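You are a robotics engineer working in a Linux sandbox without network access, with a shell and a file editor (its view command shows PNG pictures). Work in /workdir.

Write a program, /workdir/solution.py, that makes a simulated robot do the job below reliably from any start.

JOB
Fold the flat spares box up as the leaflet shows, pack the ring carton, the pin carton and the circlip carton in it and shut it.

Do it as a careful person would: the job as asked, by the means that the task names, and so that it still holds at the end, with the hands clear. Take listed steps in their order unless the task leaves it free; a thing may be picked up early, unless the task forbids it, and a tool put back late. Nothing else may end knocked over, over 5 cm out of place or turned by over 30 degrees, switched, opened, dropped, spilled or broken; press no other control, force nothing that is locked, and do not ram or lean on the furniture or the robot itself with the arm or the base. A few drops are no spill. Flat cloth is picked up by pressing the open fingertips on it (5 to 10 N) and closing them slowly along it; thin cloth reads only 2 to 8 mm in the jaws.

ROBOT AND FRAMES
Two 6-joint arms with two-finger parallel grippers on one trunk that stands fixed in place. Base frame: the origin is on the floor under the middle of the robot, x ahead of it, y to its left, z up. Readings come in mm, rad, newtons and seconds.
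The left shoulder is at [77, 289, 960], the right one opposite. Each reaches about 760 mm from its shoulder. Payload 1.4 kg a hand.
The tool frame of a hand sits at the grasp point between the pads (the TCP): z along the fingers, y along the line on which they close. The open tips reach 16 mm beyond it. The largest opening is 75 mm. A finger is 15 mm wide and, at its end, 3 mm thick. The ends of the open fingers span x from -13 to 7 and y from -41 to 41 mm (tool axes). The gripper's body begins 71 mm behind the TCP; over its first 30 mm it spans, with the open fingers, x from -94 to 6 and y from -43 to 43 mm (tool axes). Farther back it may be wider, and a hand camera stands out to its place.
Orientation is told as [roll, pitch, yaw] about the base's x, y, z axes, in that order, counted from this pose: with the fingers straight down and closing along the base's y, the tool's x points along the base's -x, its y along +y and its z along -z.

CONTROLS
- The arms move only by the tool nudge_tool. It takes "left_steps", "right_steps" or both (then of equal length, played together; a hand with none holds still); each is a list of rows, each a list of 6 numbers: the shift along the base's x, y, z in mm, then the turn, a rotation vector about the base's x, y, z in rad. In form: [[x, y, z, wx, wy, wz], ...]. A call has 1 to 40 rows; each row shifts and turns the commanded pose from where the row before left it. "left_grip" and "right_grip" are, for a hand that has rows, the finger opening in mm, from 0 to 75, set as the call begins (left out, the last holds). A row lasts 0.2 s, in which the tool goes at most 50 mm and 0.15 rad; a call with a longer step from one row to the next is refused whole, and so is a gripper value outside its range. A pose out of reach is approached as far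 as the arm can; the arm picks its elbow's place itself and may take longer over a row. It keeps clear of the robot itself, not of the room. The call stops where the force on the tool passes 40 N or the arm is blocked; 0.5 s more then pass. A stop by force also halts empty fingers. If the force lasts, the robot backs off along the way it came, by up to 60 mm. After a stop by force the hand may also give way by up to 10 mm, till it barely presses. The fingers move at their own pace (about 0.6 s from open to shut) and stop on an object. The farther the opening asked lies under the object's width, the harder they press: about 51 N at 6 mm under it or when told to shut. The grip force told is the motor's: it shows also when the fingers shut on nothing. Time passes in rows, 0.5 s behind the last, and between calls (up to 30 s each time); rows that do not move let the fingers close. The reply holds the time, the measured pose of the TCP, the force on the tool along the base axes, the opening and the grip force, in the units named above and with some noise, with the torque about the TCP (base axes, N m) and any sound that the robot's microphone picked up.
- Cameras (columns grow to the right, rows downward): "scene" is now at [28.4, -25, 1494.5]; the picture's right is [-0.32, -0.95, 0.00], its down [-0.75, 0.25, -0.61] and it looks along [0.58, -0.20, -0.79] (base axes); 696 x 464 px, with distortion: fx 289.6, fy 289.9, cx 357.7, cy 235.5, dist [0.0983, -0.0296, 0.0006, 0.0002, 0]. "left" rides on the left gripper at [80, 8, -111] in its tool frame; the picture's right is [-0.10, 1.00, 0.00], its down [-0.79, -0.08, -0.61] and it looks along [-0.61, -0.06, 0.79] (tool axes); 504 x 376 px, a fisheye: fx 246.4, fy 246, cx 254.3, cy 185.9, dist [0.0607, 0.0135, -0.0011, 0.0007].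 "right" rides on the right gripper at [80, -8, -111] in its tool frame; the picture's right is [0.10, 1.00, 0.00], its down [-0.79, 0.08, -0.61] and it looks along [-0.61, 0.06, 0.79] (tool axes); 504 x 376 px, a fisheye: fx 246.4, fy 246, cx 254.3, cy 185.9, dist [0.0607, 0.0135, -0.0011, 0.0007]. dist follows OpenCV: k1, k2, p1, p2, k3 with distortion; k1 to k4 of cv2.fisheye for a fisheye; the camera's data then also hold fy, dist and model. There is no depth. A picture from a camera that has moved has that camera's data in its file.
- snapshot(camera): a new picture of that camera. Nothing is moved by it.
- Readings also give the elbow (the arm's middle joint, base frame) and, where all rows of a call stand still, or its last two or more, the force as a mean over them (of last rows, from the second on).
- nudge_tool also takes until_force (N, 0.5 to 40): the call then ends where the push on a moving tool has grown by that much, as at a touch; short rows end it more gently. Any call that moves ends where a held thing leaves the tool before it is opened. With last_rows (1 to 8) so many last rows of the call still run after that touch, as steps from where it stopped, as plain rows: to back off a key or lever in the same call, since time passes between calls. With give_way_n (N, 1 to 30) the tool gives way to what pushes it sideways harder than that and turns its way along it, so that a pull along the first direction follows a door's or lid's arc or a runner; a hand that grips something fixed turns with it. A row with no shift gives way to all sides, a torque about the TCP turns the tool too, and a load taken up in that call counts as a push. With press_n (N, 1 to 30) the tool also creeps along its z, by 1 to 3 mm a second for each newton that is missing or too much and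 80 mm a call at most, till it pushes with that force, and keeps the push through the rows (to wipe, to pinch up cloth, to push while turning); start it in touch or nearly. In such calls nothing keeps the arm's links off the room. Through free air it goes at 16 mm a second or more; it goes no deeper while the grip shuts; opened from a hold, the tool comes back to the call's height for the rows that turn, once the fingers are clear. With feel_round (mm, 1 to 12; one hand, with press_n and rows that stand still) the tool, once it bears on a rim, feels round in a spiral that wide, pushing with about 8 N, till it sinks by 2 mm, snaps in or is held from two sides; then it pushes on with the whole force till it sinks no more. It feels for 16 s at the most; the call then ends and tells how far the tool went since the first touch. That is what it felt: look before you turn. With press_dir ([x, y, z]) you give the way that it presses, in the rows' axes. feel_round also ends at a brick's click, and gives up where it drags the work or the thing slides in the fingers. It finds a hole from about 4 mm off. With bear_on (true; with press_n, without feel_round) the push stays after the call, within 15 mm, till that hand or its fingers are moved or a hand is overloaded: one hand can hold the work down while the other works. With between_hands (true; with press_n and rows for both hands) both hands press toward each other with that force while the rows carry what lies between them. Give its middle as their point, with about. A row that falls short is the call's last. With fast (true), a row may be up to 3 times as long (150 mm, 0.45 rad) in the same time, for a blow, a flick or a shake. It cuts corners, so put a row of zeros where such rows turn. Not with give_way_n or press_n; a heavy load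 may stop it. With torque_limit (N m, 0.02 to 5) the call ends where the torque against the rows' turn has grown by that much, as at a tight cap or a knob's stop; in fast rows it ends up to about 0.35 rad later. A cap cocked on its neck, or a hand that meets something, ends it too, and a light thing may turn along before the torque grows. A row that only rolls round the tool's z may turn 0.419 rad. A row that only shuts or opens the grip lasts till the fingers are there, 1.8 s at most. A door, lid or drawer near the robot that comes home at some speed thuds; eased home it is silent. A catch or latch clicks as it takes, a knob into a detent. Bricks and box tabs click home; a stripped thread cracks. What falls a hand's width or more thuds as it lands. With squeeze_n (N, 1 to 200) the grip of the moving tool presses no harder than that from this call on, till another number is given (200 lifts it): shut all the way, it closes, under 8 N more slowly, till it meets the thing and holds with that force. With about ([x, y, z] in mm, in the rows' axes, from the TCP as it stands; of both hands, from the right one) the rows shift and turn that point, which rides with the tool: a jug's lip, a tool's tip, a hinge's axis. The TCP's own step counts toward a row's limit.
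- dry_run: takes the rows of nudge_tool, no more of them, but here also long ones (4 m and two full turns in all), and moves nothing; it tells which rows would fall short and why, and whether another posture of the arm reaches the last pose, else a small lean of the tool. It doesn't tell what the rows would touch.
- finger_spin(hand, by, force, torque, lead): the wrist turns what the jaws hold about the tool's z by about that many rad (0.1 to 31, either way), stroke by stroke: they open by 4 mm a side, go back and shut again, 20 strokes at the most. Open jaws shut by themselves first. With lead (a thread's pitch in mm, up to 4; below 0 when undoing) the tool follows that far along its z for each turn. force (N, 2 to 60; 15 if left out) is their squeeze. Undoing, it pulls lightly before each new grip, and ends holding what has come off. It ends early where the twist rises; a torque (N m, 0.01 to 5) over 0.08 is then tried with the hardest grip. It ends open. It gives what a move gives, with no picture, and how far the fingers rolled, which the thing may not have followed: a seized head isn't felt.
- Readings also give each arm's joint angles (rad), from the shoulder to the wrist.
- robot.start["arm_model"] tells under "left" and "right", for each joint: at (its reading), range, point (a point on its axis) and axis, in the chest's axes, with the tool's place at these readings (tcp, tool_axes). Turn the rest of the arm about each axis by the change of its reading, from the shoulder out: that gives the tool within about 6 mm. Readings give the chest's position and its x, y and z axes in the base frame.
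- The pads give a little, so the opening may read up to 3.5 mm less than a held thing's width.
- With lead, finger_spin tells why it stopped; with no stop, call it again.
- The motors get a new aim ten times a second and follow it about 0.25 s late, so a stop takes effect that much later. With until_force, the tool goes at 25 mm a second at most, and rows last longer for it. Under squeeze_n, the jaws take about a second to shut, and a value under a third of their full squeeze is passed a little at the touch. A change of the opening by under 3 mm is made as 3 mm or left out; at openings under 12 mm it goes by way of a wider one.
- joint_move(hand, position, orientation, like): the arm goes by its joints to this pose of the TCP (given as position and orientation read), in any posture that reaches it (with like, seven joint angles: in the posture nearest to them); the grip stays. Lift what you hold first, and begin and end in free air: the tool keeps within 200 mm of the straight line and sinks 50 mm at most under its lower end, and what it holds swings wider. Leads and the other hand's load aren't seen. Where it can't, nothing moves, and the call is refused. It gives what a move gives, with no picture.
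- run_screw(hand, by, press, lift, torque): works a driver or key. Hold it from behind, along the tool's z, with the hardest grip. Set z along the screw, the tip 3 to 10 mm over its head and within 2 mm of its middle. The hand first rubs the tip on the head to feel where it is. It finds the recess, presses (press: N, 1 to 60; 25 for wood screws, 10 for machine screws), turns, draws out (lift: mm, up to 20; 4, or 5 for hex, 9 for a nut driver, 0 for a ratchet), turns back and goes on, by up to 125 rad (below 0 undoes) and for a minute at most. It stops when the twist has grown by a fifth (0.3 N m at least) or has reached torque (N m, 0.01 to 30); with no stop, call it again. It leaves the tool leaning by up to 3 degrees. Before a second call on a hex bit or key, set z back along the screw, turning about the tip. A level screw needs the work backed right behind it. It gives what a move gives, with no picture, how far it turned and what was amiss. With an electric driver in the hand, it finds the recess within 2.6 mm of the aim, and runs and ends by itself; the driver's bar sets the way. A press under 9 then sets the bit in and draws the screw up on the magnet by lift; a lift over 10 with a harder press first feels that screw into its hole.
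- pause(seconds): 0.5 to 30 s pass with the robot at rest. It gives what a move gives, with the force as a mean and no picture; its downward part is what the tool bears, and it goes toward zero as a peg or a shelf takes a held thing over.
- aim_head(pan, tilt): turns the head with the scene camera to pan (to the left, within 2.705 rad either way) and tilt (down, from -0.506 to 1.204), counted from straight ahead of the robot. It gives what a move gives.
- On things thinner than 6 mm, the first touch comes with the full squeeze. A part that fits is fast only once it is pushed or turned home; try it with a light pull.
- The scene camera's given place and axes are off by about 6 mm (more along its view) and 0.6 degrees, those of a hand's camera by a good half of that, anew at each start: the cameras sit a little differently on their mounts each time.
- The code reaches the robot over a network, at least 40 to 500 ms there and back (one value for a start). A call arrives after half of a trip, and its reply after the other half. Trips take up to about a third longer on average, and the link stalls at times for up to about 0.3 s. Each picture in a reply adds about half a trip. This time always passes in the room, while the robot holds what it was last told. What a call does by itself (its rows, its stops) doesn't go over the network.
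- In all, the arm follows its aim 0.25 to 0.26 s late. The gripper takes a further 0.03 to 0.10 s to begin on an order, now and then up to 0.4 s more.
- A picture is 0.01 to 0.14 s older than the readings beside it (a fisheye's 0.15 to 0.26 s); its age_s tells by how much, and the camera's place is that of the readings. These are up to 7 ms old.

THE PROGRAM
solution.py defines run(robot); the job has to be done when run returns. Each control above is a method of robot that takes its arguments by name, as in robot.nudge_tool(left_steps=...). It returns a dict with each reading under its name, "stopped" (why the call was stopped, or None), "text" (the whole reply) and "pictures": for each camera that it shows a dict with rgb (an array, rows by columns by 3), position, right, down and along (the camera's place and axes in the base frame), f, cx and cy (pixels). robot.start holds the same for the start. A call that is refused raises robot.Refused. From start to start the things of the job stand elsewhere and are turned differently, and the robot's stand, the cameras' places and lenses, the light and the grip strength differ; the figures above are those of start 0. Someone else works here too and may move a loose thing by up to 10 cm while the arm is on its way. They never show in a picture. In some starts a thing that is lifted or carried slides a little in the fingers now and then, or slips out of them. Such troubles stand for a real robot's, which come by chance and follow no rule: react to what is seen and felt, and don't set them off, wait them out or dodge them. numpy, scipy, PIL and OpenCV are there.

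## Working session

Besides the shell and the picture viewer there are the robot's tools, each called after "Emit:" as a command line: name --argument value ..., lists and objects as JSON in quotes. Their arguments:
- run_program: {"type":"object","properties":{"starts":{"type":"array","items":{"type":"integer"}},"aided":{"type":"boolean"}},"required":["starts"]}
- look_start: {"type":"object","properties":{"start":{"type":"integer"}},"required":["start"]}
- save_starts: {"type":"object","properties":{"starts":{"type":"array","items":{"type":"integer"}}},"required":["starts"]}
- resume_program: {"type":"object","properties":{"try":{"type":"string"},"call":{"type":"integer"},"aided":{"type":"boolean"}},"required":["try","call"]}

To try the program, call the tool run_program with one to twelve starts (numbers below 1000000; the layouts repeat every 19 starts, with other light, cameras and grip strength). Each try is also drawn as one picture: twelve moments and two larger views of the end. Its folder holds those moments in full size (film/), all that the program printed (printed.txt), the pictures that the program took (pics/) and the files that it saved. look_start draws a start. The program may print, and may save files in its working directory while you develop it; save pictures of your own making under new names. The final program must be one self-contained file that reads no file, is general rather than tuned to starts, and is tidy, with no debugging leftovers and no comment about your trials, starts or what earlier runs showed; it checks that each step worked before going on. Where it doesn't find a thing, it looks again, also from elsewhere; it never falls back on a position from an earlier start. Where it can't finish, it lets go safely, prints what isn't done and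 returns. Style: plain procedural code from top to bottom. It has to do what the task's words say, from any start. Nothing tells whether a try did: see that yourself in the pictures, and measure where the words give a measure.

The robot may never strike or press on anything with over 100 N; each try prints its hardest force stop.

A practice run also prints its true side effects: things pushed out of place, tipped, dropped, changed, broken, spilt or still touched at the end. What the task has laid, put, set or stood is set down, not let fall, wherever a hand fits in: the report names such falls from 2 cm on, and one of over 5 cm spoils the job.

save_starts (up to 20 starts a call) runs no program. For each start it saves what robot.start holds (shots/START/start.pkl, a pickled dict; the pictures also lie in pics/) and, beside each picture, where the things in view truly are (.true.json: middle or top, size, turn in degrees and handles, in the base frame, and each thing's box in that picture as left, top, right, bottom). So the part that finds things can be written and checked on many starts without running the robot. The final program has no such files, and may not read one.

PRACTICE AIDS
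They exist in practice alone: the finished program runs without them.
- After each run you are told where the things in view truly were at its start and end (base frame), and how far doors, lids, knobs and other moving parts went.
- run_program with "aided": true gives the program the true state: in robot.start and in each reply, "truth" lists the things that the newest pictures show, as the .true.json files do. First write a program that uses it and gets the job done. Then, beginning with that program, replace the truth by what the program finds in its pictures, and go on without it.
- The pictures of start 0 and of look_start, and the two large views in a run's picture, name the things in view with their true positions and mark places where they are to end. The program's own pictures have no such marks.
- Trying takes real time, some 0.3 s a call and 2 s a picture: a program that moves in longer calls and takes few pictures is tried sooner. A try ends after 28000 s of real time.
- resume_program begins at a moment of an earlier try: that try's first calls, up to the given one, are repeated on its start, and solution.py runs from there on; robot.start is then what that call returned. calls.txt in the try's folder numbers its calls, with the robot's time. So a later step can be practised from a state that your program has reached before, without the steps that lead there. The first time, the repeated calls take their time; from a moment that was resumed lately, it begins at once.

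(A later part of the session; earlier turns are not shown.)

```bash
cd /workdir && cat src/a_base.py src/b_state.py
```

```text
"""Folds a flat mailer box, packs three cartons in it and shuts it.

Lengths are in mm and angles in rad unless a name says otherwise. A pose is a
pair (position, rotation matrix) in the robot's base frame. The box frame has
its origin in the middle of the floor panel, u along the creases of the front
and back walls, v toward the lid and w up.
"""
from types import SimpleNamespace

import cv2
import numpy as np
from scipy.spatial.transform import Rotation

HANDS = ("left", "right")
OTHER = {"left": "right", "right": "left"}
EX, EY, EZ = np.eye(3)
DOWN = np.diag([-1.0, 1.0, -1.0])
DEG = np.pi / 180


class Failed(Exception):
    """A step of the job could not be done."""


# ---------------------------------------------------------------- geometry

def unit(v):
    v = np.asarray(v, float)
    return v / np.maximum(np.linalg.norm(v, axis=-1, keepdims=True), 1e-12)


def turn(rotvec):
    return Rotation.from_rotvec(rotvec).as_matrix()


def turn_between(start, end):
    return Rotation.from_matrix(end @ np.swapaxes(start, -1, -2)).as_rotvec()


def spin(axis, angle):
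    """Rotation matrices about base axis 0, 1 or 2."""
    angle = np.asarray(angle, float)
    i, j = (axis + 1) % 3, (axis + 2) % 3
    m = np.zeros(angle.shape + (3, 3))
    m[..., axis, axis] = 1
    m[..., i, i] = m[..., j, j] = np.cos(angle)
    m[..., j, i] = np.sin(angle)
    m[..., i, j] = -np.sin(angle)
    return m


def place(pose, points):
    return np.asarray(points, float) @ pose[1].T + pose[0]


def local(pose, points):
    return (np.asarray(points, float) - pose[0]) @ pose[1]


def wrap(angle):
    return (angle + np.pi) % (2 * np.pi) - np.pi


def project(lens, pose, points):
    """Pixels of base-frame points for a camera at pose."""
    q = local(pose, points)
    d = lens["dist"]
    if lens["model"] == "fisheye":
        r = np.hypot(q[..., 0], q[..., 1])
        angle = np.minimum(np.arctan2(r, q[..., 2]), 1.9)
        t = angle ** 2
        scale = angle * (1 + t * (d[0] + t * (d[1] + t * (d[2] + t * d[3])))) / np.maximum(r, 1e-9)
        x, y = q[..., 0] * scale, q[..., 1] * scale
    else:
        depth = np.maximum(q[..., 2], 1.0)
        a, b = q[..., 0] / depth, q[..., 1] / depth
        t = np.minimum(a * a + b * b, 3.0)
        k = 1 + t * (d[0] + t * (d[1] + t * d[4]))
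        x = a * k + 2 * d[2] * a * b + d[3] * (t + 2 * a * a)
        y = b * k + 2 * d[3] * a * b + d[2] * (t + 2 * b * b)
    return np.stack([lens["f"] * x + lens["cx"], lens["fy"] * y + lens["cy"]], -1)


def told_pose(picture):
    u, _, vt = np.linalg.svd(np.array([picture[k] for k in ("right", "down", "along")], float).T)
    return np.array(picture["position"], float), u @ vt


# ---------------------------------------------------------------- the arms

ARM_BASE = {"left": np.array([60.0, 300.0, 960.0]), "right": np.array([60.0, -300.0, 960.0])}
SHOULDER, UPPER_ARM, WRIST_DROP = 20.0, 264.0, 74.0
FOREARM = np.array([245.0, 0.0, 60.0])
WRIST_IN_TOOL = np.array([-44.0, 0.0, -166.3])
JOINT_LOW = np.array([-2.5, -1.536, 0.035, -1.536, -1.536, -2.059])
JOINT_HIGH = np.array([2.5, 2.059, 3.054, 1.536, 1.536, 2.059])
LINK_MASS = np.array([1.3, 0.95, 0.45, 0.4, 0.75])


def chain(hand, q):
    """Tool position and rotation, and a point on and the axis of each joint."""
    q = np.asarray(q, float)
    yaw = spin(2, q[..., 0])
    fore = q[..., 1] + q[..., 2] - np.pi / 2
    pitch = yaw @ spin(1, fore + q[..., 3] - np.pi / 2)
    side = pitch @ spin(0, q[..., 4])
    rot = side @ spin(2, q[..., 5]) @ DOWN
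    shoulder = ARM_BASE[hand] + yaw[..., 0] * SHOULDER
    elbow = shoulder + (yaw @ spin(1, q[..., 1]))[..., 2] * UPPER_ARM
    knuckle = elbow + yaw @ spin(1, fore) @ FOREARM
    wrist = knuckle - pitch[..., 2] * WRIST_DROP
    points = np.stack([ARM_BASE[hand] + 0 * wrist, shoulder, elbow, knuckle, wrist, wrist], -2)
    axes = np.stack([yaw[..., 2], yaw[..., 1], yaw[..., 1], yaw[..., 1], pitch[..., 0], side[..., 2]], -2)
    return wrist - rot @ WRIST_IN_TOOL, rot, points, axes


def solve_joints(hand, position, rot):
    """Joint angles for tool poses, and how far (rad) they stay inside their ranges."""
    wrist = position + rot @ WRIST_IN_TOOL - ARM_BASE[hand]
    q0 = np.arctan2(wrist[..., 1], wrist[..., 0])
    m = spin(2, -q0) @ rot @ DOWN
    q4 = -np.arcsin(np.clip(m[..., 1, 2], -1, 1))
    pitch = np.arctan2(m[..., 0, 2], m[..., 2, 2])
    q5 = np.arctan2(m[..., 1, 0], m[..., 1, 1])
    r = np.hypot(wrist[..., 0], wrist[..., 1]) - SHOULDER + WRIST_DROP * np.sin(pitch)
    z = wrist[..., 2] + WRIST_DROP * np.cos(pitch)
    fore = np.linalg.norm(FOREARM)
    cos_bend = (r * r + z * z - UPPER_ARM ** 2 - fore ** 2) / (2 * UPPER_ARM * fore)
    bend = np.arccos(np.clip(cos_bend, -1, 1))
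    q1 = np.arctan2(r, z) - np.arctan2(fore * np.sin(bend), UPPER_ARM + fore * np.cos(bend))
    q2 = bend + np.arctan2(FOREARM[2], FOREARM[0])
    q = np.stack([q0, q1, q2, pitch - q1 - q2 + np.pi, q4, q5], -1)
    room = np.minimum(q - JOINT_LOW, JOINT_HIGH - q).min(-1)
    return q, np.minimum(room, bend - 0.2 - np.maximum(cos_bend - 1, 0) * 3)


def gravity_load(hand, q):
    """Rough torque (N m) of the arm's weight about each joint."""
    tool, _, points, axes = chain(hand, q)
    ends = np.concatenate([points[..., 1:5, :], (0.75 * points[..., 5, :] + 0.25 * tool)[..., None, :],
                           (0.45 * points[..., 5, :] + 0.55 * tool)[..., None, :]], -2)
    middles = (ends[..., :-1, :] + ends[..., 1:, :]) / 2
    lever = middles[..., None, :, :] - points[..., :, None, :]
    carried = np.arange(1, 6)[None, :] >= np.arange(6)[:, None]
    moment = (lever * (carried * LINK_MASS)[..., None]).sum(-2)
    return -9.81e-3 * (moment[..., 1] * axes[..., 0] - moment[..., 0] * axes[..., 1])


def twist_matrix(points, axes, at):
    """Shift and turn of the point at for a unit turn about each axis."""
    return np.vstack([np.cross(axes, at - points).T, axes.T])


# The hand, in tool axes. A finger is a claw: rows give z, its x from and to, and its thickness.
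FINGER = np.array([[16, -5, 6, 2.5], [8, -11, 6.7, 3.5], [0, -18, 7.3, 6], [-10, -27, 8, 8.5], [-22, -37, 9, 12],
                   [-40, -55, 10.5, 19], [-50, -75, 11.5, 24], [-62, -94, 12, 25]])
TIP = np.array([0.5, 0.0, 16.0])


def finger_points(opening, side):
    z = np.array([16, 12, 8, 4, 0, -5, -10, -16, -22, -28, -34, -40, -45, -50, -56, -62.0])
    back, front, thick = (np.interp(-z, -FINGER[:, 0], FINGER[:, k]) for k in (1, 2, 3))
    return np.array([[x, side * (opening / 2 + y), z[i]] for i in range(len(z))
                     for x in np.linspace(back[i], front[i], 2 + int((front[i] - back[i]) / 25))
                     for y in (0, thick[i])])


def grid_points(xs, ys, zs):
    return np.stack(np.meshgrid(xs, ys, zs), -1).reshape(-1, 3).astype(float)


PALM = grid_points(np.linspace(-94, 15, 5), np.linspace(-48, 48, 5), [-63, -92])
BARREL = np.array([[-44 + 32 * np.cos(a), 32 * np.sin(a), z]
                   for a in np.arange(8) * np.pi / 4 for z in (-120, -160, -195)])
CAMERA_BODY = np.vstack([grid_points([68, 108], [-25, 25], [-102, -142]), grid_points([15, 40], [-6, 6], [-120])])


def hand_parts(opening):
    return [finger_points(opening, 1), finger_points(opening, -1), PALM, BARREL, CAMERA_BODY]


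# ---------------------------------------------------------------- the box

HALF_CARD = 1.5
WALL_U, WALL_V, WALL_H = 96.5, 71.5, 48.1


def mirrored(half):
    return half + [(-u, v) for u, v in half[::-1]]


def box_panels():
    """Name, parent, a point of its crease, the way it extends from there, and its flat outline."""
    panels = [("floor", None, (0, 0), (0, 0), mirrored([(96.5, -71.5), (96.5, 71.5)]))]
    for s, tag in ((-1, "-"), (1, "+")):
        side = [(96.5, -68.3), (144.6, -68.3), (144.6, 68.3), (96.5, 68.3)]
        front = [(99.8, -68.3), (99.8, -126.8), (132, -126.8), (142.7, -107), (142.7, -68.3)]
        back = [(99.8, 68.3), (142.4, 68.3), (142.4, 105), (132.2, 124), (99.8, 124)]
        panels += [("side" + tag, "floor", (s * 96.5, 0), (s, 0), [(s * u, v) for u, v in side]),
                   ("front ear" + tag, "side" + tag, (0, -68.3), (0, -1), [(s * u, v) for u, v in front]),
                   ("back ear" + tag, "side" + tag, (0, 68.3), (0, 1), [(s * u, v) for u, v in back])]
    panels += [("front", "floor", (0, -71.5), (0, -1), mirrored([(97.8, -119.6), (97.8, -71.5)])),
               ("rim", "front", (0, -119.6), (0, -1), mirrored([(94, -126.6), (94, -119.6)])),
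               ("inner", "rim", (0, -126.6), (0, -1), mirrored([(91, -170.6), (94, -126.6)])),
               ("back", "floor", (0, 71.5), (0, 1), mirrored([(96, 71.5), (96, 119.6)])),
               ("lid", "back", (0, 119.6), (0, 1), mirrored([(92, 119.6), (92, 252.6)])),
               ("flap", "lid", (0, 252.6), (0, 1), mirrored([(86, 252.6), (75.5, 292)]))]
    wing = [(92, 127), (104, 130.5), (112, 138.3), (122, 152.3), (131.4, 171), (131.4, 231), (92, 245)]
    for s, tag in ((-1, "-"), (1, "+")):
        panels.append(("wing" + tag, "lid", (s * 92, 0), (s, 0), [(s * u, v) for u, v in wing]))
    names = [p[0] for p in panels]
    made = []
    for name, parent, point, way, outline in panels:
        corners = np.array(outline, float)
        ahead = np.roll(corners, -1, 0) - corners
        normals = unit(ahead[:, ::-1] * [1, -1])
        normals *= np.sign(((corners - corners.mean(0)) * normals).sum(1))[:, None]
        index = len(made)
        made.append(SimpleNamespace(
            name=name, parent=names.index(parent) if parent else -1, point=np.array([*point, 0.0]),
            way=np.array([*way, 0.0]), axis=np.cross([*way, 0.0], EZ), corners=corners, normals=normals,
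            limits=(corners * normals).sum(1),
            line=(made[names.index(parent)].line + [index]) if parent else []))
    return made


PANELS = box_panels()
INDEX = {p.name: i for i, p in enumerate(PANELS)}
TAG = {-1: "-", 1: "+"}
MOVED_BY = np.array([[k in p.line for k in range(1, len(PANELS))] for p in PANELS])


def panel_poses(box, folds):
    """Pose of every panel's flat coordinates; folds has the crease angle of each panel but the floor."""
    poses = [box]
    for panel, angle in zip(PANELS[1:], folds):
        rot = turn(panel.axis * angle)
        parent = poses[panel.parent]
        poses.append((place(parent, panel.point - rot @ panel.point), parent[1] @ rot))
    return poses


def outside(panel, flat_points):
    """How far points of a panel's plane lie outside its outline (below 0: inside)."""
    return (flat_points[..., :2] @ panel.normals.T - panel.limits).max(-1)


def panel_distance(panel, pose, points):
    q = local(pose, points)
    return np.hypot(np.maximum(outside(panel, q), 0), q[..., 2]) - HALF_CARD


def ray_depths(poses, eye, points, grow=0.0):
    """For each panel, where the rays from eye meet it, as a share of the way to points."""
    depths = np.full((len(PANELS), len(points)), np.inf)
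    for k, (panel, pose) in enumerate(zip(PANELS, poses)):
        start = local(pose, eye)
        way = (points - eye) @ pose[1]
        share = -start[2] / np.where(np.abs(way[:, 2]) < 1e-9, 1e-9, way[:, 2])
        hit = (share > 0) & (outside(panel, start + way * share[:, None]) < grow)
        depths[k, hit] = share[hit]
    return depths


def outline_samples(step=5.0):
    """Points on the panels' edges: panel, place, outward normal, and whether the edge is a crease."""
    rows = []
    for k, panel in enumerate(PANELS):
        for a, b, normal in zip(panel.corners, np.roll(panel.corners, -1, 0), panel.normals):
            length = np.linalg.norm(b - a)
            beyond = (a + b) / 2 + 0.5 * normal
            own = k > 0 and outside(PANELS[panel.parent], beyond) < 0
            if any(c.parent == k and outside(c, beyond) < 0 for c in PANELS) or length < 9:
                continue
            for s in np.linspace(3, length - 3, max(2, int(length / step))):
                p = a + (b - a) * s / length
                if panel.name == "inner" and normal[1] < -0.9:
                    if min(abs(abs(p[0]) - 35.5), abs(abs(p[0]) - 68.5)) < 3:
                        continue
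                    p = p - [0, 3.1 * (35.5 < abs(p[0]) < 68.5)]
                rows.append([k, *p, 0, *normal, 0, own])
    rows = np.array(rows)
    return SimpleNamespace(panel=rows[:, 0].astype(int), at=rows[:, 1:4], normal=rows[:, 4:7], crease=rows[:, 7] > 0)


EDGES = outline_samples()

# ---------------------------------------------------------------- what is known
# One Kalman filter holds the box's pose, its crease angles, the head camera's error and, for each
# arm, the errors that lie between its motors' readings and its true hand and camera.

BOX, FOLDS, HEAD = slice(0, 6), slice(6, 20), slice(20, 26)
JOINT_TERMS = 7
ARM_SPREAD = np.concatenate([
    [.015, .015, .015, .04, .04, .04], [.002, .002, .002, .003, .003, .003], [.008] * 6, [.008] * 6,
    [0, .001, .002, .01, .02, .02], [.002, .001, .001, .002, .002, .003], [0, 0, 0, .003, .003, .003],
    [3, 3, 3, .006, .006, .006], [2.5, 2.5, 2.5, .005, .005, .005]]) + 1e-6
ARM = {hand: slice(26 + i * len(ARM_SPREAD), 26 + (i + 1) * len(ARM_SPREAD)) for i, hand in enumerate(HANDS)}
HOME_JOINTS = np.array([0.0, 0.5, 1.6, 0.8, 0.0, 0.0])
TABLE_GUESS = 740.0
JOINT_LAG = np.array([.007, .006, .016, .016, .014, .013])
LAG_PER_LOAD = np.array([0, .0019, 0, .003, 0, 0])
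JOINT_STIFFNESS = np.array([80.0, 80.0, 80.0, 10.0, 10.0, 10.0])  # N m per rad between aim and reading
JOINT_FLEX = np.array([.0006, .0006, .0012, .008, .009, .009])     # rad per N m between reading and link


def told_tool(reply, hand):
    rot = Rotation.from_euler("xyz", reply[hand + "_orientation"]).as_matrix() @ DOWN
    return np.array(reply[hand + "_position"], float), rot


def new_job(robot):
    start = robot.start
    spread = np.concatenate([[1, 1, 15, 1e-4, 1e-4, 1e-2], [1e-3] * 14, [4, 4, 6, .008, .008, .008],
                             ARM_SPREAD, ARM_SPREAD])
    job = SimpleNamespace(robot=robot, x=np.zeros(len(spread)), cov=np.diag(spread ** 2), arms={}, reply=start,
                          obstacles={}, leaflet=(EX, 2000.0), random=np.random.default_rng(0), variety=0.0)
    job.x[2] = TABLE_GUESS + HALF_CARD
    for hand in HANDS:
        tool = told_tool(start, hand)
        camera = told_pose(start["pictures"][hand])
        q = solve_joints(hand, *tool)[0]
        job.arms[hand] = SimpleNamespace(
            q=q, aim=q.copy(), way=np.zeros(6), opening=start[hand + "_grip_width"], lost=0.001,
            mount=(local(tool, camera[0]), tool[1].T @ camera[1]), lag_scale=np.ones(6), holds=None)
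    return job


def box_pose(x):
    return x[:3].copy(), spin(2, x[5]) @ spin(1, x[4]) @ spin(0, x[3])


def fold(job, name):
    return job.x[FOLDS][INDEX[name] - 1]


def expect(job, name, angle, spread):
    """Tells the filter that a crease has been moved."""
    i = FOLDS.start + INDEX[name] - 1
    job.x[i] = angle
    job.cov[i, :] = job.cov[:, i] = 0
    job.cov[i, i] = spread ** 2


def loosen(job, shift=0.0, folds=0.0):
    """Tells the filter that the box may have slid and its creases may have crept."""
    i = np.array([0, 1, 5])
    job.cov[i, i] += (shift * np.array([1, 1, 1 / 120])) ** 2
    i = np.arange(FOLDS.start, FOLDS.stop)
    job.cov[i, i] += (folds * (job.x[FOLDS] > 3 * DEG)) ** 2


def joint_terms(hand, q, way):
    """What each joint's error is made of: a constant, a wandering rest, runout, sag and play."""
    load = gravity_load(hand, q)
    one = np.ones_like(load)
    return np.stack([one, one, np.sin(q - HOME_JOINTS), np.cos(q - HOME_JOINTS) - 1,
                     load - [0, 7, 5, 0.4, 0, 0], way * one, np.tanh(load / 0.05)], -2)


def arm_errors(job, hand):
    values = job.x[ARM[hand]].reshape(-1, 6)
    return values[:JOINT_TERMS], values[JOINT_TERMS], values[JOINT_TERMS + 1]


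def true_chain(job, hand, q, way):
    joints, foot, _ = arm_errors(job, hand)
    position, rot, points, axes = chain(hand, q + (joint_terms(hand, q, way) * joints).sum(-2))
    lean = (ARM_BASE[hand] + foot[:3], turn(foot[3:]))
    return (place(lean, position - ARM_BASE[hand]), lean[1] @ rot,
            place(lean, points - ARM_BASE[hand]), axes @ lean[1].T)


def joint_lag(job, hand, q):
    """How far each joint stays behind its aim through friction."""
    return (JOINT_LAG + LAG_PER_LOAD * np.abs(gravity_load(hand, q))) * job.arms[hand].lag_scale


def joint_strain(job, hand):
    """The torque (N m) with which each joint pushes, beyond what friction explains."""
    arm = job.arms[hand]
    lag = 1.2 * joint_lag(job, hand, arm.q)
    return JOINT_STIFFNESS * (arm.aim - arm.q - np.clip(arm.aim - arm.q, -lag, lag))


def tool_pose(job, hand):
    arm = job.arms[hand]
    return true_chain(job, hand, arm.q - JOINT_FLEX * joint_strain(job, hand), arm.way)[:2]


def tip_place(job, hand, tip=TIP):
    return place(tool_pose(job, hand), tip)


def motor_joints(job, hand, position, rot):
    """The joint readings at which the true hand has these poses, and their room to the joints' ends."""
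    joints, foot, _ = arm_errors(job, hand)
    lean = (ARM_BASE[hand] + foot[:3], turn(foot[3:]))
    true, room = solve_joints(hand, local(lean, position) + ARM_BASE[hand], lean[1].T @ rot)
    q = true - joints[0]
    q = true - (joint_terms(hand, q, 0.0) * joints).sum(-2)
    slack = np.minimum(np.minimum(q - JOINT_LOW, JOINT_HIGH - q).min(-1), q[..., 2] - 0.44)
    return q, np.where(room < -0.1, room, slack)


def camera_mount(job, hand):
    mount, error = job.arms[hand].mount, arm_errors(job, hand)[2]
    return mount[0] + error[:3], turn(error[3:]) @ mount[1]


def camera_state(job, name, picture):
    """The camera's true pose, and how a change of the filter's state shifts and turns it."""
    told = told_pose(picture)
    slope = np.zeros((6, len(job.x)))
    if name == "scene":
        error = job.x[HEAD]
        slope[:, HEAD] = np.kron(np.eye(2), told[1])
        return (place(told, error[:3]), told[1] @ turn(error[3:])), slope
    arm = job.arms[name]
    rot = told[1] @ arm.mount[1].T
    q = solve_joints(name, told[0] - rot @ arm.mount[0], rot)[0]
    position, rot, points, axes = true_chain(job, name, q, arm.way)
    mount = camera_mount(job, name)
    eye = place((position, rot), mount[0])
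    twist = twist_matrix(points, axes, eye)
    foot = np.hstack([np.eye(6)[:, :3], twist_matrix(ARM_BASE[name], np.eye(3), eye)])
    slope[:, ARM[name]] = np.hstack([twist * term for term in joint_terms(name, q, arm.way)]
                                    + [foot, np.kron(np.eye(2), rot)])
    return (eye, rot @ mount[1]), slope


def absorb(job, slope, prior, change, posterior):
    """Takes into the filter what a fit found out about the quantities slope @ state."""
    gain = np.linalg.solve(prior, slope @ job.cov).T
    job.x = job.x + gain @ change
    job.cov = job.cov - gain @ (prior - posterior) @ gain.T
    job.cov = (job.cov + job.cov.T) / 2


def take_reply(job, reply):
    job.reply = reply
    for hand in HANDS:
        arm = job.arms[hand]
        q = solve_joints(hand, *told_tool(reply, hand))[0]
        keep = np.exp(-np.linalg.norm(q - arm.q) ** 1.5 / 0.8)
        i = np.arange(6, 12) + ARM[hand].start
        job.x[i] *= keep
        job.cov[i, :] *= keep
        job.cov[:, i] *= keep
        job.cov[i, i] += (1 - keep ** 2) * ARM_SPREAD[6:12] ** 2
        arm.q, arm.opening = q, reply[hand + "_grip_width"]


def arm_shapes(job, hand):
    """Point clouds whose hulls cover the hand and the arm's links."""
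    arm = job.arms[hand]
    position, rot, points, axes = true_chain(job, hand, arm.q, arm.way)
    ball = unit(grid_points([-1, 0, 1], [-1, 0, 1], [-1, 0, 1]))
    links = [np.concatenate([a + (b - a) * s + ball * radius for s in np.linspace(0, 1, 4)])
             for a, b, radius in ((points[0] - [0, 0, 60], points[1], 60), (points[1], points[2], 58),
                                  (points[2], points[3], 62), (points[3], points[4], 62),
                                  (points[4], points[4] + 80 * axes[4], 38))]
    return [place((position, rot), part) for part in hand_parts(arm.opening)] + links
```

```bash
cd /workdir && cat src/g_fold.py dev/common.py dev/x4.py; sed -n 1,25p dev/y5.py; cat dev/dry.py; tail -8 dev/z2.py
```

```text
# ---------------------------------------------------------------- bending creases

VERBOSE = False
CREASE_MOMENT = 0.92  # N mm for each mm of crease, while it yields
WIDE = 75.0
KEPT_SHARE = 0.58     # of the angle at which a crease is held for some seconds


def crease_moment(name):
    panel = PANELS[INDEX[name]]
    on_crease = panel.corners[np.abs((panel.corners - panel.point[:2]) @ panel.way[:2]) < 0.1]
    return CREASE_MOMENT * np.linalg.norm(on_crease[0] - on_crease[-1])


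def lever(name, spot):
    """Distance on the flat blank from a crease to a spot."""
    panel = PANELS[INDEX[name]]
    return (spot - panel.point[:2]) @ panel.way[:2]


STATE_INDEX = {"x": 0, "y": 1, "yaw": 5, **{p.name: FOLDS.start + k for k, p in enumerate(PANELS[1:])}}


def folded(job, changes):
    """The panels' poses with some creases at other angles, or the box at another x, y or yaw."""
    state = job.x[:FOLDS.stop].copy()
    for name, value in changes.items():
        state[STATE_INDEX[name]] = value
    return panel_poses(box_pose(state), state[FOLDS])


def tool_choices(toward, tilts, leans, twists, sift=True):
    """Rotations whose fingertips tilt toward a heading and lean across it (degrees)."""
    tilt, lean, twist = grid_points(tilts, leans, twists).T * DEG
    rots = spin(2, toward) @ spin(1, -tilt) @ spin(0, lean) @ spin(2, twist) @ DOWN
    return rots[rots[:, 2, 2] < -0.62] if sift else rots


def heading_of(way):
    return np.arctan2(way[1], way[0])


def through(job, hand, points, rot, tip, forces=None, brace=None, **options):
    """Takes the tool's point tip through points, one for each row, while the holding hand bears the forces brace."""
    points = np.asarray(points, float)
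    path = (points - rot @ tip, np.broadcast_to(rot, (len(points), 3, 3)))
    helper, beside = job.arms[OTHER[hand]], {}
    if brace is not None and helper.holds is not None:
        level = np.asarray(brace) * [-0.6, -0.6, 0]
        beside[OTHER[hand]] = helper.hold_aim + push_offset(OTHER[hand], helper.q, level[:, None])[:, 0]
    if follow(job, {hand: path}, pushes=None if forces is None else {hand: np.asarray(forces)}, beside=beside, **options):
        raise Failed(f"the {hand} hand was stopped at the box")


def between(table, at):
    """Rows of a table at fractional indices."""
    return np.stack([np.interp(at, np.arange(len(table)), column) for column in table.T], -1)


def push_along(job, plan, track, stride, most, stray):
    """Pushes a panel along a track, a stride (mm) at a time, and harder (by most N at most) while the finger trails.

    The track has points of the plan's tip, the forces there and the panel's normals. It ends where the finger
    is more than stray off the track. Returns the index reached and the last force.
    """
    fine = np.linspace(0, len(track.points) - 1, 400)
    points = between(track.points, fine)
    length = np.r_[0, np.cumsum(np.linalg.norm(np.diff(points, axis=0), axis=1))]
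    at, extra, steer, stalls = 0, 0.0, np.zeros(3), 0
    for _ in range(int(length[-1] / stride) + 8):
        goal = min(np.searchsorted(length, length[at] + stride), len(fine) - 1)
        rows = np.linspace(fine[at], fine[goal], 5)[1:]
        forces = between(track.forces, rows) + extra * between(track.normals, rows) + steer
        rots = turn(between(getattr(track, "turns", 0 * track.points), rows)) @ plan.rot
        through(job, plan.hand, between(track.points, rows), rots, plan.tip, forces, forces)
        here = tip_place(job, plan.hand, plan.tip)
        before, at = at, np.linalg.norm(points - here, axis=1).argmin()
        if VERBOSE: print('      %.0f/%.0f of %.0f off' % (length[at], length[goal], length[-1]), (here - points[at]) @ box_pose(job.x)[1], 'extra %.1f' % extra, trs())
        stalled = length[at] < length[before] + 1
        stalls = stalls + (stalled and (extra >= most or length[at] > length[-1] - 5))
        if np.linalg.norm(here - points[at]) > stray or length[at] > length[-1] - 1.5 or stalls > 1:
            break
        extra = np.clip(extra + 0.13 * (length[goal] - length[at] - 1) + 0.6 * stalled, -1, most)
        steer = np.clip(steer + track.steering * (points[at] - here), -2, 2)
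    return fine[at], forces[-1]


def pad_foot(rots, inward):
    """For open fingers, the outer of which stands on the table: the tool's point at the foot of its pad."""
    sides = -np.sign(rots[:, :, 1] @ inward)
    points = np.einsum("nij,nkj->nki", rots, claw_points(WIDE, [1]) * np.stack([1 + 0 * sides, sides, 1 + 0 * sides], 1)[:, None])
    heights = points[..., 2] - points[..., 2].min(1, keepdims=True)
    rows = np.arange(len(rots))
    pick = np.where(heights <= 2.5, points @ inward, -np.inf).argmax(1)
    return np.einsum("nji,nj->ni", rots, points[rows, pick] - heights[rows, pick, None] * EZ)


def lift_arc(job, lift, spot, shares):
    """The track of an edge's lower corner at shares of a lift, with the stages and the ways out."""
    rises = lift.rise * np.asarray(shares, float)
    angles = fold(job, lift.crease) + rises
    giving = np.minimum(rises / (12 * DEG), 1) + 0.25 * np.maximum(rises / (12 * DEG) - 1, 0) ** 0.7
    stages = [folded(job, {lift.crease: angle, **{name: fold(job, name) + most * give for name, most in lift.giving.items()}})
              for angle, give in zip(angles, giving)]
    points = np.array([place(poses[INDEX[lift.panel]], [*spot, -HALF_CARD]) for poses in stages])
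    crease, pose = PANELS[INDEX[lift.crease]], stages[0][INDEX[lift.crease]]
    axis = pose[1] @ crease.axis
    normals = unit(np.cross(axis, points - place(pose, crease.point)))
    ways = np.cross(normals, axis)
    need = crease_moment(lift.crease) / lever(lift.crease, spot)
    bending = need * np.interp(rises, [0, 0.2, 0.6], [0, 1, 1.15])
    thrust = max(2.5 + 1.9 * need, 6.5) + 0.8 * min(job.variety, 2) + 0 * angles
    if points[0, 2] > table_height(job) + 3.5:
        thrust = np.interp(angles, [0.4, 1.0], [1.5 + 0.9 * need, 1.0 + 0.2 * need])
    return SimpleNamespace(stages=stages, points=points, ways=ways, normals=normals, steering=0.0, angles=angles,
                           depth=np.clip(points[0, 2] - table_height(job), 0, 11),
                           forces=bending[:, None] * normals - thrust[:, None] * ways)


def plan_lift(job, lift):
    options = []
    for spot in lift.spots:
        arc = lift_arc(job, lift, spot, [0, 0, 0.35, 0.7, 1])
        stages, points, ways, forces = arc.stages, arc.points - arc.depth * EZ, arc.ways, arc.forces
        points[0], forces[0] = points[0] + 10 * ways[0] + 20 * EZ, 0
        askew = np.repeat([0, -10, 10], 88) * DEG
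        choices = np.concatenate([tool_choices(heading_of(-ways[0]) + a, [6, 9, 14, 20], np.arange(-45, 46, 9), [90, 270], False)
                                  for a in askew[::88]])
        tips = pad_foot(choices, -ways[0])
        rots = np.repeat(choices[:, None], len(points), 1)
        positions = points - np.einsum("nkij,nj->nki", rots, tips)
        for hand in HANDS:
            rated = path_costs(job, hand, positions, rots, WIDE, stages, forces, [lift.panel])
            rated.costs += (0.3 * (askew[rated.keep] != 0) + 2 * (1 + choices[rated.keep, 2, 2])
                            + 5 * np.abs(choices[rated.keep, 2, 1]))
            options += [SimpleNamespace(hand=hand, cost=rated.costs[i], balls=rated.balls[i], aimed=rated.aimed[i],
                                        rot=choices[rated.keep[i]], tip=tips[rated.keep[i]], at=spot,
                                        points=points[1:], forces=forces[1:]) for i in best_few(rated, 5)]
    return pair_up(job, options, lift.support, stages[1:])


def touch_down(job, hand, point, rot, tip):
    """Lowers a fingertip at a point of the table till it sinks no more. Returns whether it met anything."""
    through(job, hand, [point + up * EZ for up in (13, 8, 4, 1, -2)], rot, tip, rest=1)
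    for depth in (6, 10, 14):
        before = tip_place(job, hand, tip)[2]
        through(job, hand, [point - (depth - 2) * EZ, point - depth * EZ], rot, tip)
        if VERBOSE: print('      down', depth, (tip_place(job, hand, tip) - point) @ box_pose(job.x)[1])
        if before - tip_place(job, hand, tip)[2] < 1.0 and tip_place(job, hand, tip)[2] > point[2] - depth + 4:
            return True
    return False


def meet_edge(job, plan, arc):
    """Sets the outer fingertip down beside an edge and slides it home. Returns where it is, from the edge."""
    hand, rot, tip = plan.hand, plan.rot, plan.tip
    foot, out = arc.points[0] - arc.depth * EZ, unit(arc.ways[0] * [1, 1, 0])
    if arc.depth > 10:
        through(job, hand, [foot + 8 * out + up * EZ for up in (14, 6, 2, 0)], rot, tip)
        on_table = False
    else:
        on_table = touch_down(job, hand, foot + 6 * out, rot, tip)
    here = tip_place(job, hand, tip)
    share = np.linspace(0, 1, 11)[1:, None]
    goal = np.r_[foot[:2], here[2] if on_table else max(here[2], foot[2] - 9)]
    forces = np.minimum(1.6 * share, 1) * (arc.forces[0] if on_table else -2.5 * out)
    down = np.interp(share, [0, 0.5, 1], [2.5, 2.5, 0.5] if arc.depth < 3.5 else [1.5, 0.5, -0.5]) * EZ * on_table
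    through(job, hand, here + np.minimum(1.6 * share, 1) * (goal - here), rot, tip, forces - down, forces)
    print('      slid', on_table, (tip_place(job, hand, tip) - foot) @ box_pose(job.x)[1])
    miss = tip_place(job, hand, tip) - arc.points[0]
    return miss - max(miss @ out - 2, 0) * out


def lift_edge(job, lift):
    """Pushes the pad of an open finger against a low edge and carries it up by friction."""
    plan = plan_lift(job, lift)
    describe(job, plan)
    hand, rot, tip = plan.hand, plan.rot, plan.tip
    take_hold(job, plan)
    arc = lift_arc(job, lift, plan.at, [0])
    travel(job, hand, at_tip(arc.points[0] + 8 * unit(arc.ways[0] * [1, 1, 0]) + 20 * EZ, rot, tip), WIDE)
    glance(job, hand)
    arc = lift_arc(job, lift, plan.at, np.linspace(0, 1, 13))
    angles = arc.angles
    arc.points = arc.points + meet_edge(job, plan, arc)
    reached, force = push_along(job, plan, arc, lift.stride * (1 if arc.depth < 3.5 else 1.5), 2.5, 6)
    take_reply(job, job.robot.pause(seconds=2))
    back = between(arc.points, reached * np.array([1, 0.9, 0.75, 0.6]))
    out = unit(arc.ways[0] * [1, 1, 0])
    leaving = [*back[:2], back[2] + 2 * out, back[3] + 9 * out, back[3] + 12 * out + 12 * EZ, back[3] + 12 * out + 28 * EZ]
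    fading = np.outer([0.55, 0.25, 0, 0, 0, 0], force)
    through(job, hand, leaving, rot, tip, fading, fading, free=True)
    expect(job, lift.crease, max(angles[0], 0.6 * np.interp(reached, np.arange(13), angles) - 0.12), 8 * DEG)
    glance(job, hand)


def touch_positions(rots, points, edge_point, outward, push, depth):
    """Tool positions at which the finger (its points) reaches depth past a panel's edge and just touches it,
    and how far from its end it touches."""
    along = np.cross(outward, push)
    axis = rots[..., 2] - (rots[..., 2] @ along)[:, None] * along
    inward = np.where((axis @ push < 0)[:, None], unit(axis), -outward)
    sideways = np.cross(along, -inward)
    cloud = turned(rots, points)
    deep, lead = np.einsum("cnj,cj->cn", cloud, inward), np.einsum("cnj,cj->cn", cloud, sideways)
    deepest = deep.max(1)
    counted = deep > deepest[:, None] - depth
    lead = np.where(counted, lead, -np.inf)
    near = np.exp((lead - lead.max(1, keepdims=True)) / 0.7)
    middle = (near * (cloud @ along)).sum(1) / near.sum(1)
    short = deepest - (near * deep).sum(1) / near.sum(1)
    return (edge_point + inward * (depth - deepest)[:, None] - sideways * (lead.max(1) + HALF_CARD)[:, None]
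            - along * middle[:, None]), short


def stroke_stages(job, stroke, count):
    """The panels' poses at even steps of a stroke, and the size of its push at each."""
    angles = np.array([list(key.values()) for key in stroke.keys])
    length = np.r_[0, np.cumsum(np.abs(np.diff(angles, axis=0)).max(1) + 1e-6)]
    steps = np.linspace(0, length[-1], count)
    stages = [folded(job, {name: np.interp(s, length, angles[:, k]) for k, name in enumerate(stroke.keys[0])})
              for s in steps]
    return stages, np.interp(steps, length, stroke.pushes)


def stroke_path(job, stroke, spot, rots, points, stages, sizes):
    """Tool positions and forces (candidate, stage) of a push on a panel."""
    positions, forces, shorts = [], [], []
    for poses, size in zip(stages, sizes):
        origin, axes = poses[INDEX[stroke.panel]]
        outward, push = axes @ stroke.outward, axes[:, 2]
        position, short = touch_positions(rots, points, place((origin, axes), [*spot, 0]), outward, push, stroke.depth)
        low = position[:, 2] + turned(rots, points[points[:, 2] == 16])[..., 2].min(1) - table_height(job)
        positions.append(position + np.maximum(4 - low, 0)[:, None] * EZ)
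        slant = -(rots[..., 2] @ push) / np.maximum(-(rots[..., 2] @ outward) - 0.15, 0.01)
        forces.append(size * (push - np.clip(slant + 0.3, 0, stroke.thrust)[:, None] * outward))
        shorts.append(short)
    return np.stack(positions, 1), np.stack(forces, 1), np.stack(shorts, 1)


def entry_shift(stroke, stages, rots):
    """From where the finger first touches to where it waits, clear of the panel."""
    push = stages[0][INDEX[stroke.panel]][1][:, 2]
    across = push - (rots[..., 2] @ push)[..., None] * rots[..., 2]
    return -9 * unit(across * [1, 1, 0])


def plan_stroke(job, stroke):
    stages, sizes = stroke_stages(job, stroke, 5)
    normals = np.array([poses[INDEX[stroke.panel]][1][:, 2] for poses in stages])
    choices = tool_choices(heading_of(normals.sum(0)), np.arange(-42, 43, 14), np.arange(-42, 43, 14), np.arange(0, 360, 30))
    points = claw_points(0)[::3]
    options = []
    for spot in stroke.spots:
        contacts = np.array([place(poses[INDEX[stroke.panel]], [*spot, 0]) for poses in stages])
        for hand in getattr(stroke, "hands", HANDS):
            near = choices[motor_joints(job, hand, contacts[2] - choices @ TIP, choices)[1] > -0.15]
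            if len(near) == 0:
                continue
            positions, forces, shorts = stroke_path(job, stroke, spot, near, points, stages, sizes)
            waiting = positions[:, :1] + entry_shift(stroke, stages, near)[:, None] + 25 * EZ
            rated = path_costs(job, hand, np.concatenate([waiting, positions], 1),
                               np.repeat(near[:, None], len(stages) + 1, 1), 0, stages[:1] + stages,
                               np.concatenate([0 * waiting, forces], 1), [stroke.panel], FINGER_SIDE != 0)
            near, positions, forces = near[rated.keep], positions[rated.keep], forces[rated.keep]
            reach = np.linalg.norm(positions + (near @ TIP)[:, None] - contacts, axis=-1)
            rated.costs += (1.5 * (1 + near[:, 2, 2]) + 0.12 * ((reach / stroke.depth - 1) ** 2).sum(1)
                            + 2 * np.maximum(-(near[:, :, 2] @ normals[:2].T) - 0.85, 0).sum(1)
                            + stroke.by_tip * shorts[rated.keep, :2].mean(1) / stroke.depth)
            options += [SimpleNamespace(hand=hand, cost=rated.costs[i], balls=rated.balls[i], aimed=rated.aimed[i],
                                        rot=near[i], tip=np.zeros(3), at=spot, points=contacts, forces=forces[i])
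                        for i in best_few(rated, 6)]
    return pair_up(job, options, stroke.support, stages)


def play_stroke(job, stroke):
    """Pushes a panel round with the shut fingers, holds it till the crease has set, and lets it come back."""
    plan = plan_stroke(job, stroke)
    describe(job, plan)
    hand, rot = plan.hand, plan.rot
    take_hold(job, plan)
    for last in (False, True):
        stages, sizes = stroke_stages(job, stroke, 20)
        positions, forces, _ = (a[0] for a in stroke_path(job, stroke, plan.at, rot[None], claw_points(0), stages, sizes))
        waiting = positions[0] + entry_shift(stroke, stages, rot)
        if not last:
            travel(job, hand, (waiting + 25 * EZ, rot), 0)
            glance(job, hand)
    normals = np.array([poses[INDEX[stroke.panel]][1][:, 2] for poses in stages])
    forces *= np.minimum(np.arange(1, len(stages) + 1) / 3, 1)[:, None]
    through(job, hand, [waiting + 22 * EZ, waiting + 12 * EZ, waiting + 4 * EZ, waiting, positions[0]], rot, plan.tip)
    track = SimpleNamespace(points=positions, forces=forces, normals=normals, steering=0.08)
    reached, force = push_along(job, plan, track, stroke.stride, stroke.extra, 14)
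    take_reply(job, job.robot.pause(seconds=4))
    print('      held', trs())
    back = np.linspace(reached, stroke.back * reached, 10)[1:]
    fading = (force @ between(normals, reached)) * np.linspace(0.7, -0.3, len(back)).clip(0)
    leaving = between(positions, back[-1]) - 5 * between(normals, back[-1]) * [1, 1, 0]
    fading = np.vstack([fading[:, None] * between(normals, back), np.zeros((3, 3))])
    through(job, hand, [*between(positions, back), leaving, leaving + 12 * EZ, leaving + 26 * EZ], rot, plan.tip,
            fading, fading, free=True)
    glance(job, hand)


def roll_track(job, stages, sizes, u):
    """The track on which a fingertip curls the inner front wall over."""
    poses = [stage[INDEX["inner"]] for stage in stages]
    normals = np.array([pose[1][:, 2] for pose in poses])
    points = np.array([place(pose, [u, -158, -HALF_CARD]) for pose in poses])
    back = np.clip(normals @ box_pose(job.x)[1][:, 1], 0, 1)[:, None]
    return SimpleNamespace(points=points - normals * back * (2.5 + 3 * back ** 4), normals=normals,
                           forces=sizes[:, None] * normals, steering=0.1)


def roll_front(job, stroke):
    """Curls the inner front wall over with one finger of the open hand."""
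    inward = box_pose(job.x)[1][:, 1]
    stages, sizes = stroke_stages(job, stroke, 6)
    choices = tool_choices(heading_of(inward), [0], np.arange(-45, 46, 7.5), [90, 270], False)
    tips = lowest_point(choices) * [1, 0, 1] + np.sign(choices[:, :, 1] @ inward)[:, None] * EY * stroke.opening / 2
    tips[np.abs(choices[:, 2, 0]) < 0.01, 0] = TIP[0]
    options = []
    for u in (0, -12, 12):
        track = roll_track(job, stages, sizes, u)
        rots = np.repeat(choices[:, None], len(stages), 1)
        positions = track.points - np.einsum("nkij,nj->nki", rots, tips)
        for hand in HANDS:
            rated = path_costs(job, hand, positions, rots, stroke.opening, stages, track.forces, ["inner", "rim"], FINGER_SIDE != 0)
            rated.costs += 3 * (1 + choices[rated.keep, 2, 2]) + 0.01 * abs(u)
            options += [SimpleNamespace(hand=hand, cost=rated.costs[i], balls=rated.balls[i], aimed=rated.aimed[i],
                                        rot=choices[rated.keep[i]], tip=tips[rated.keep[i]], at=u,
                                        points=track.points, forces=track.forces) for i in best_few(rated, 5)]
    plan = pair_up(job, options, "floor", stages)
    describe(job, plan)
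    hand, rot, tip = plan.hand, plan.rot, plan.tip
    take_hold(job, plan)
    travel(job, hand, at_tip(plan.points[0] - 14 * inward + 20 * EZ, rot, tip), stroke.opening)
    glance(job, hand)
    track = roll_track(job, *stroke_stages(job, stroke, 30), plan.at)
    through(job, hand, [track.points[0] - a * inward + b * EZ for a, b in ((14, 10), (12, 0), (5, 0), (0, 0))], rot, tip)
    plan.f = push_along(job, plan, track, 14, stroke.extra, 16)[1]
    return plan


def tipbox(job,h,T=TIP): return local(box_pose(job.x),tip_place(job,h,T))
def tr(name): return DEV.truth.get(TRUE_NAMES[SHORT.index(name)],{}).get('now',np.nan)
def tb(): return DEV.truth['flat spares box']['centre']+[DEV.truth['flat spares box']['yaw'],DEV.truth['flat spares box']['tilt']]
def wait(job,s): take_reply(job,job.robot.pause(seconds=s))
def cheat(job):
    for n,k in zip(TRUE_NAMES,PANELS[1:]):
        t=DEV.truth.get(n,{}).get('now')
        if t is not None: expect(job,k.name,t*DEG,1*DEG)
def trs(): return ' '.join('%s %.0f'%(k,tr(k)) for k in SHORT if abs(tr(k))>1.5 and k not in DEV.__dict__.get('quiet',()))+(' TILT %.0f'%tb()[4] if 'flat spares box' in DEV.truth and tb()[4]>1 else '')
def glance(job,hand):
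    pic=take_picture(job,hand); cheat(job); loosen(job,1.0); v=new_view(job,hand,pic); fit=fit_box(job,v)
    if fit.count>=25 and fit.share>.5: absorb_fit(job,fit)
    cheat(job); b=tb() if 'flat spares box' in DEV.truth else [0]*5
    print('%4d %s %.2f/%d box %.0f %.0f %.1f y%.1f (%.0f %.0f y%.0f)'%(DEV.calls,hand[0],fit.share,fit.count,*job.x[:3],job.x[5]/DEG,b[0],b[1],b[3]),trs())
def describe(job,p):
    if p is None: print('   no plan'); return
    B=box_pose(job.x)[1]
    print('   plan',p.hand,'cost %.2f total %.2f'%(p.cost,p.total),'at',p.at,'z',(B.T@p.rot[:,2]*100).round(),'x',(B.T@p.rot[:,0]*100).round(),'hold',getattr(p,'spot',[0,0])[:2],(B.T@p.hold_rot[:,2]*100).round())
def known(job):
    job.leaflet=(unit([1,0,-.25]),unit([1,0,-.25])@[job.x[0]+250,0,740]); job.random=np.random.default_rng(0); job.variety=0
    for c,n,kw,r in DEV.log+[(0,0,0,job.robot.start)]:
        for t in r.get('truth',[]) or []:
            if 'carton' in t['name'] and t['name'] not in job.obstacles: job.obstacles[t['name']]=(np.array(t['centre']),np.hypot(*t['size'][:2])/2)
def go(job,plan,p,f,rows=5,label=''):
    h=plan.hand; B=box_pose(job.x); here=tip_place(job,h,plan.tip); goal=in_box(job,p); f=B[1]@np.array(f,float)
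    f0=getattr(plan,'f',f); s=np.linspace(0,1,rows+1)[1:,None]; F=f0+s*(f-f0); plan.f=f
    through(job,h,here+s*(goal-here),plan.rot,plan.tip,F,F)
    print('   ',label,'aim',np.array(p,float),'F',B[1].T@f,'at',tipbox(job,h,plan.tip),trs())
def snap(job,*names):
    for n in names: take_picture(job,n)
def raise_side(job,s):
    name='side'+TAG[s]; spots=[np.array([s*144.6,v]) for v in (0,-45,45)]; job.variety=0
    for k in range(7):
        now=fold(job,name)
        if now>76*DEG: return
        try:
            if now<28*DEG: lift_edge(job,SimpleNamespace(crease=name,panel=name,spots=spots,rise=(36 if now<4*DEG else 68)*DEG,support='floor'))
            else: play_stroke(job,SimpleNamespace(panel=name,keys=[{name:now},{name:140*DEG}],pushes=[3,3.4],spots=spots,outward=s*EX,depth=11,by_tip=0,stride=18,thrust=1,extra=3,back=.25,support='floor'))
        except Failed as e:
            print('FAILED',e); [stand_off(job,h) for h in HANDS]; glance(job,'right')
        if fold(job,name)<now+3*DEG: job.variety+=1
    raise Failed('side')
def sides(job):
    known(job)
    for s in (-1,1): raise_side(job,s)
def ears(job):
    for end,sv in (('front',-1),('back',1)):
        for s in (-1,1):
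            name=end+' ear'+TAG[s]; wall='side'+TAG[s]; top=132*DEG
            for k in range(2):
                w=fold(job,wall); now=fold(job,name)
                keys=[{name:now,wall:w},{name:now+20*DEG,wall:max(w,88*DEG) if now<40*DEG else w},{name:max(90*DEG,now+25*DEG),wall:w},{name:top,wall:w-5*DEG}]
                play_stroke(job,SimpleNamespace(panel=name,keys=keys,pushes=[.9]*4,spots=[np.array([s*141,sv*(68.3+46)])],outward=s*EX,depth=27,by_tip=3,stride=24,thrust=0,extra=1.2,back=.3,support='floor'))
                if fold(job,name)>65*DEG: break
                top+=10*DEG
DEV_STEPS=[('survey',survey),('sides',sides),('ears',ears)]
def restand(job):
    for s in (-1,1):
        name='side'+TAG[s]; now=fold(job,name)
        play_stroke(job,SimpleNamespace(panel=name,keys=[{name:now},{name:92*DEG}],pushes=[1,1.5],spots=[np.array([s*144.6,v]) for v in (0,-30,30)],outward=s*EX,depth=11,by_tip=0,stride=24,thrust=0,extra=1,back=.25,support='floor'))
def frontlift(job):
    spots=[np.array([u,-170.6]) for u in (0,-15,15)]
    for k in range(4):
        now=fold(job,'front')
        if now>30*DEG: return
        lift_edge(job,SimpleNamespace(crease='front',panel='inner',spots=spots,rise=(36 if now<4*DEG else 55)*DEG,support='floor'))
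def snap(job,*names):
    for n in names: take_picture(job,n)
def roll(job):
    f=fold(job,'front'); K=lambda a,b,c:dict(front=a*DEG,rim=b*DEG,inner=c*DEG)
    plan=roll_front(job,SimpleNamespace(keys=[K(f/DEG,0,0),K(90,6,5),K(92,30,20),K(90,60,35),K(88,80,50)],pushes=[.5,2.3,4.5,5,5],opening=66))
    snap(job,'left','right','scene'); job.plan=plan
DEV_STEPS+=[('restand',restand),('frontlift',frontlift),('roll',roll)]
def grip_frames(spot, outward, slants, flips=(1, -1)):
    """Tool poses in a panel's frame whose fingertips reach to spot from outside."""
    rots = []
    for slant in slants:
        z = -spin(2, slant * DEG) @ outward
        rots += [np.column_stack([np.cross(flip * EZ, z), flip * EZ, z]) for flip in flips]
    rots = np.array(rots)
    return np.array([*spot, 0]) - rots @ TIP, rots

def grip_path(stages, name, frames):
    poses = [stage[INDEX[name]] for stage in stages]
    return (np.stack([place(pose, frames[0]) for pose in poses], 1), np.stack([pose[1] @ frames[1] for pose in poses], 1))

def plan_grip(job, move):
    options = []
    for keys in move.ways:
        stroke = SimpleNamespace(keys=keys, pushes=[0] * len(keys))
        stages = stroke_stages(job, stroke, 7)[0]
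        for spot, outward, slants in move.grips:
            frames = grip_frames(spot, outward, slants)
            positions, rots = grip_path(stages, move.panel, frames)
            positions = np.concatenate([positions[:, :1] - 45 * rots[:, :1, :, 2], positions], 1)
            rots = np.concatenate([rots[:, :1], rots], 1)
            for hand in HANDS:
                rated = path_costs(job, hand, positions, rots, 3, stages[:1] + stages, np.zeros(3), [move.panel] + move.touched, FINGER_SIDE != 0)
"""dry.py [code]: runs solution.py against an ideal stand-in robot (planning check)"""
import os,sys,builtins
os.makedirs('/tmp/chk',exist_ok=True); os.chdir('/tmp/chk')
exec(compile(open('/workdir/solution.py').read(),'solution.py','exec'))
def print(*a,**k):
    if not str(a[0]).startswith(("   [","      down")): builtins.print(*a,**k)
class Fake:
    Refused=Exception; start={}
    def __getattr__(s,n):
        def f(**kw):
            r=dict(stopped=None,text='',clock=0)
            for h in HANDS:
                a=job.arms[h]; q=a.aim-a.way*joint_lag(job,h,a.aim) if a.holds is None or a.holds[2]==24 else a.q
                p,R=chain(h,q)[:2]; r[h+'_position']=p; r[h+'_orientation']=Rotation.from_matrix(R@DOWN.T).as_euler('xyz'); r[h+'_grip_width']=kw.get(h+'_grip',a.opening) or 8*(kw.get('squeeze_n',200)<200); r[h+'_grip_force']=0
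            return r
        return f
job,label=dev_job(Fake())
def glance(job,hand): pass
def snap(job,*a): pass
def tb(): return ''
def why(job,hand,positions,rots,opening,stages,forces,touched=(),touching=NEAR_TIP):
    q,room=motor_joints(job,hand,positions,rots); k=np.argsort(-room.min(1))[:3]
    for i in k:
        b=arm_balls(hand,q[i],positions[i],rots[i],opening)
        print(hand,i,'room',(room[i]*100).round(),'room gaps',room_gaps(job,b).min(1),'card',np.array([card_gaps(p,b[j],touched,touching).min() for j,p in enumerate(stages)]))
def quiet(f):
    def g(job):
        global print
        p=print; print=lambda *a:0; f(job); print=p
    return g
def explain(only='left',n=4):
    global path_costs
    _pc=path_costs; c=[0]
    def pc(job,hand,*a):
        r=_pc(job,hand,*a)
        if hand==only and c[0]<n: c[0]+=1; print(hand,len(r.keep),np.sort(r.costs)[:4]); why(job,hand,*a)
        return r
    path_costs=pc
def pairs():
    global pair_up
    _pu=pair_up
    def pu(job,options,support,stages):
        for o in sorted(options,key=lambda o:o.cost)[:3]:
            if support:
                h=hold_choices(job,OTHER[o.hand],support,stages); st=(support=='floor')*hold_strain(job,h.spots,o.points,o.forces); g=arms_gap(h.balls,o.balls); g2=arms_gap(h.aimed,o.aimed)
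                c=h.costs+st+crowding(g,20,50)+crowding(g2,14,30); k=c.argmin()
                print('    ',o.hand,'%.2f'%o.cost,'n',len(c),'best hold %.1f strain %.1f gap %.0f %.0f'%(h.costs[k],st[k],g[k],g2[k]),h.spots[k],'min hold %.1f'%h.costs.min())
        return _pu(job,options,support,stages)
    pair_up=pu
if len(sys.argv)>1: exec(sys.argv[1])
for name,step in DEV_STEPS:
    if label is not None and name!=label: continue
    label=None; print('---',name); step(job)
    h=job.plan.hand; p,R=tool_pose(job,h); box = box_pose(job.x)[1]
    for up in (3,8,14,22,40):
        through(job,h,[p+up*EZ+min(up,10)*box[:,1]]*3,R,np.zeros(3)); snap(job,'scene'); print(up,trs())
    for k in range(3): wait(job,20); snap(job,'scene'); print(trs())

VERBOSE = True
DEV_STEPS = [('flap', flap), ('up', up), ('tuck', tuck), ('home', home), ('release', release)]
DEV.quiet = 's- s+ fe- fe+ fr rim in be- be+'.split()
```

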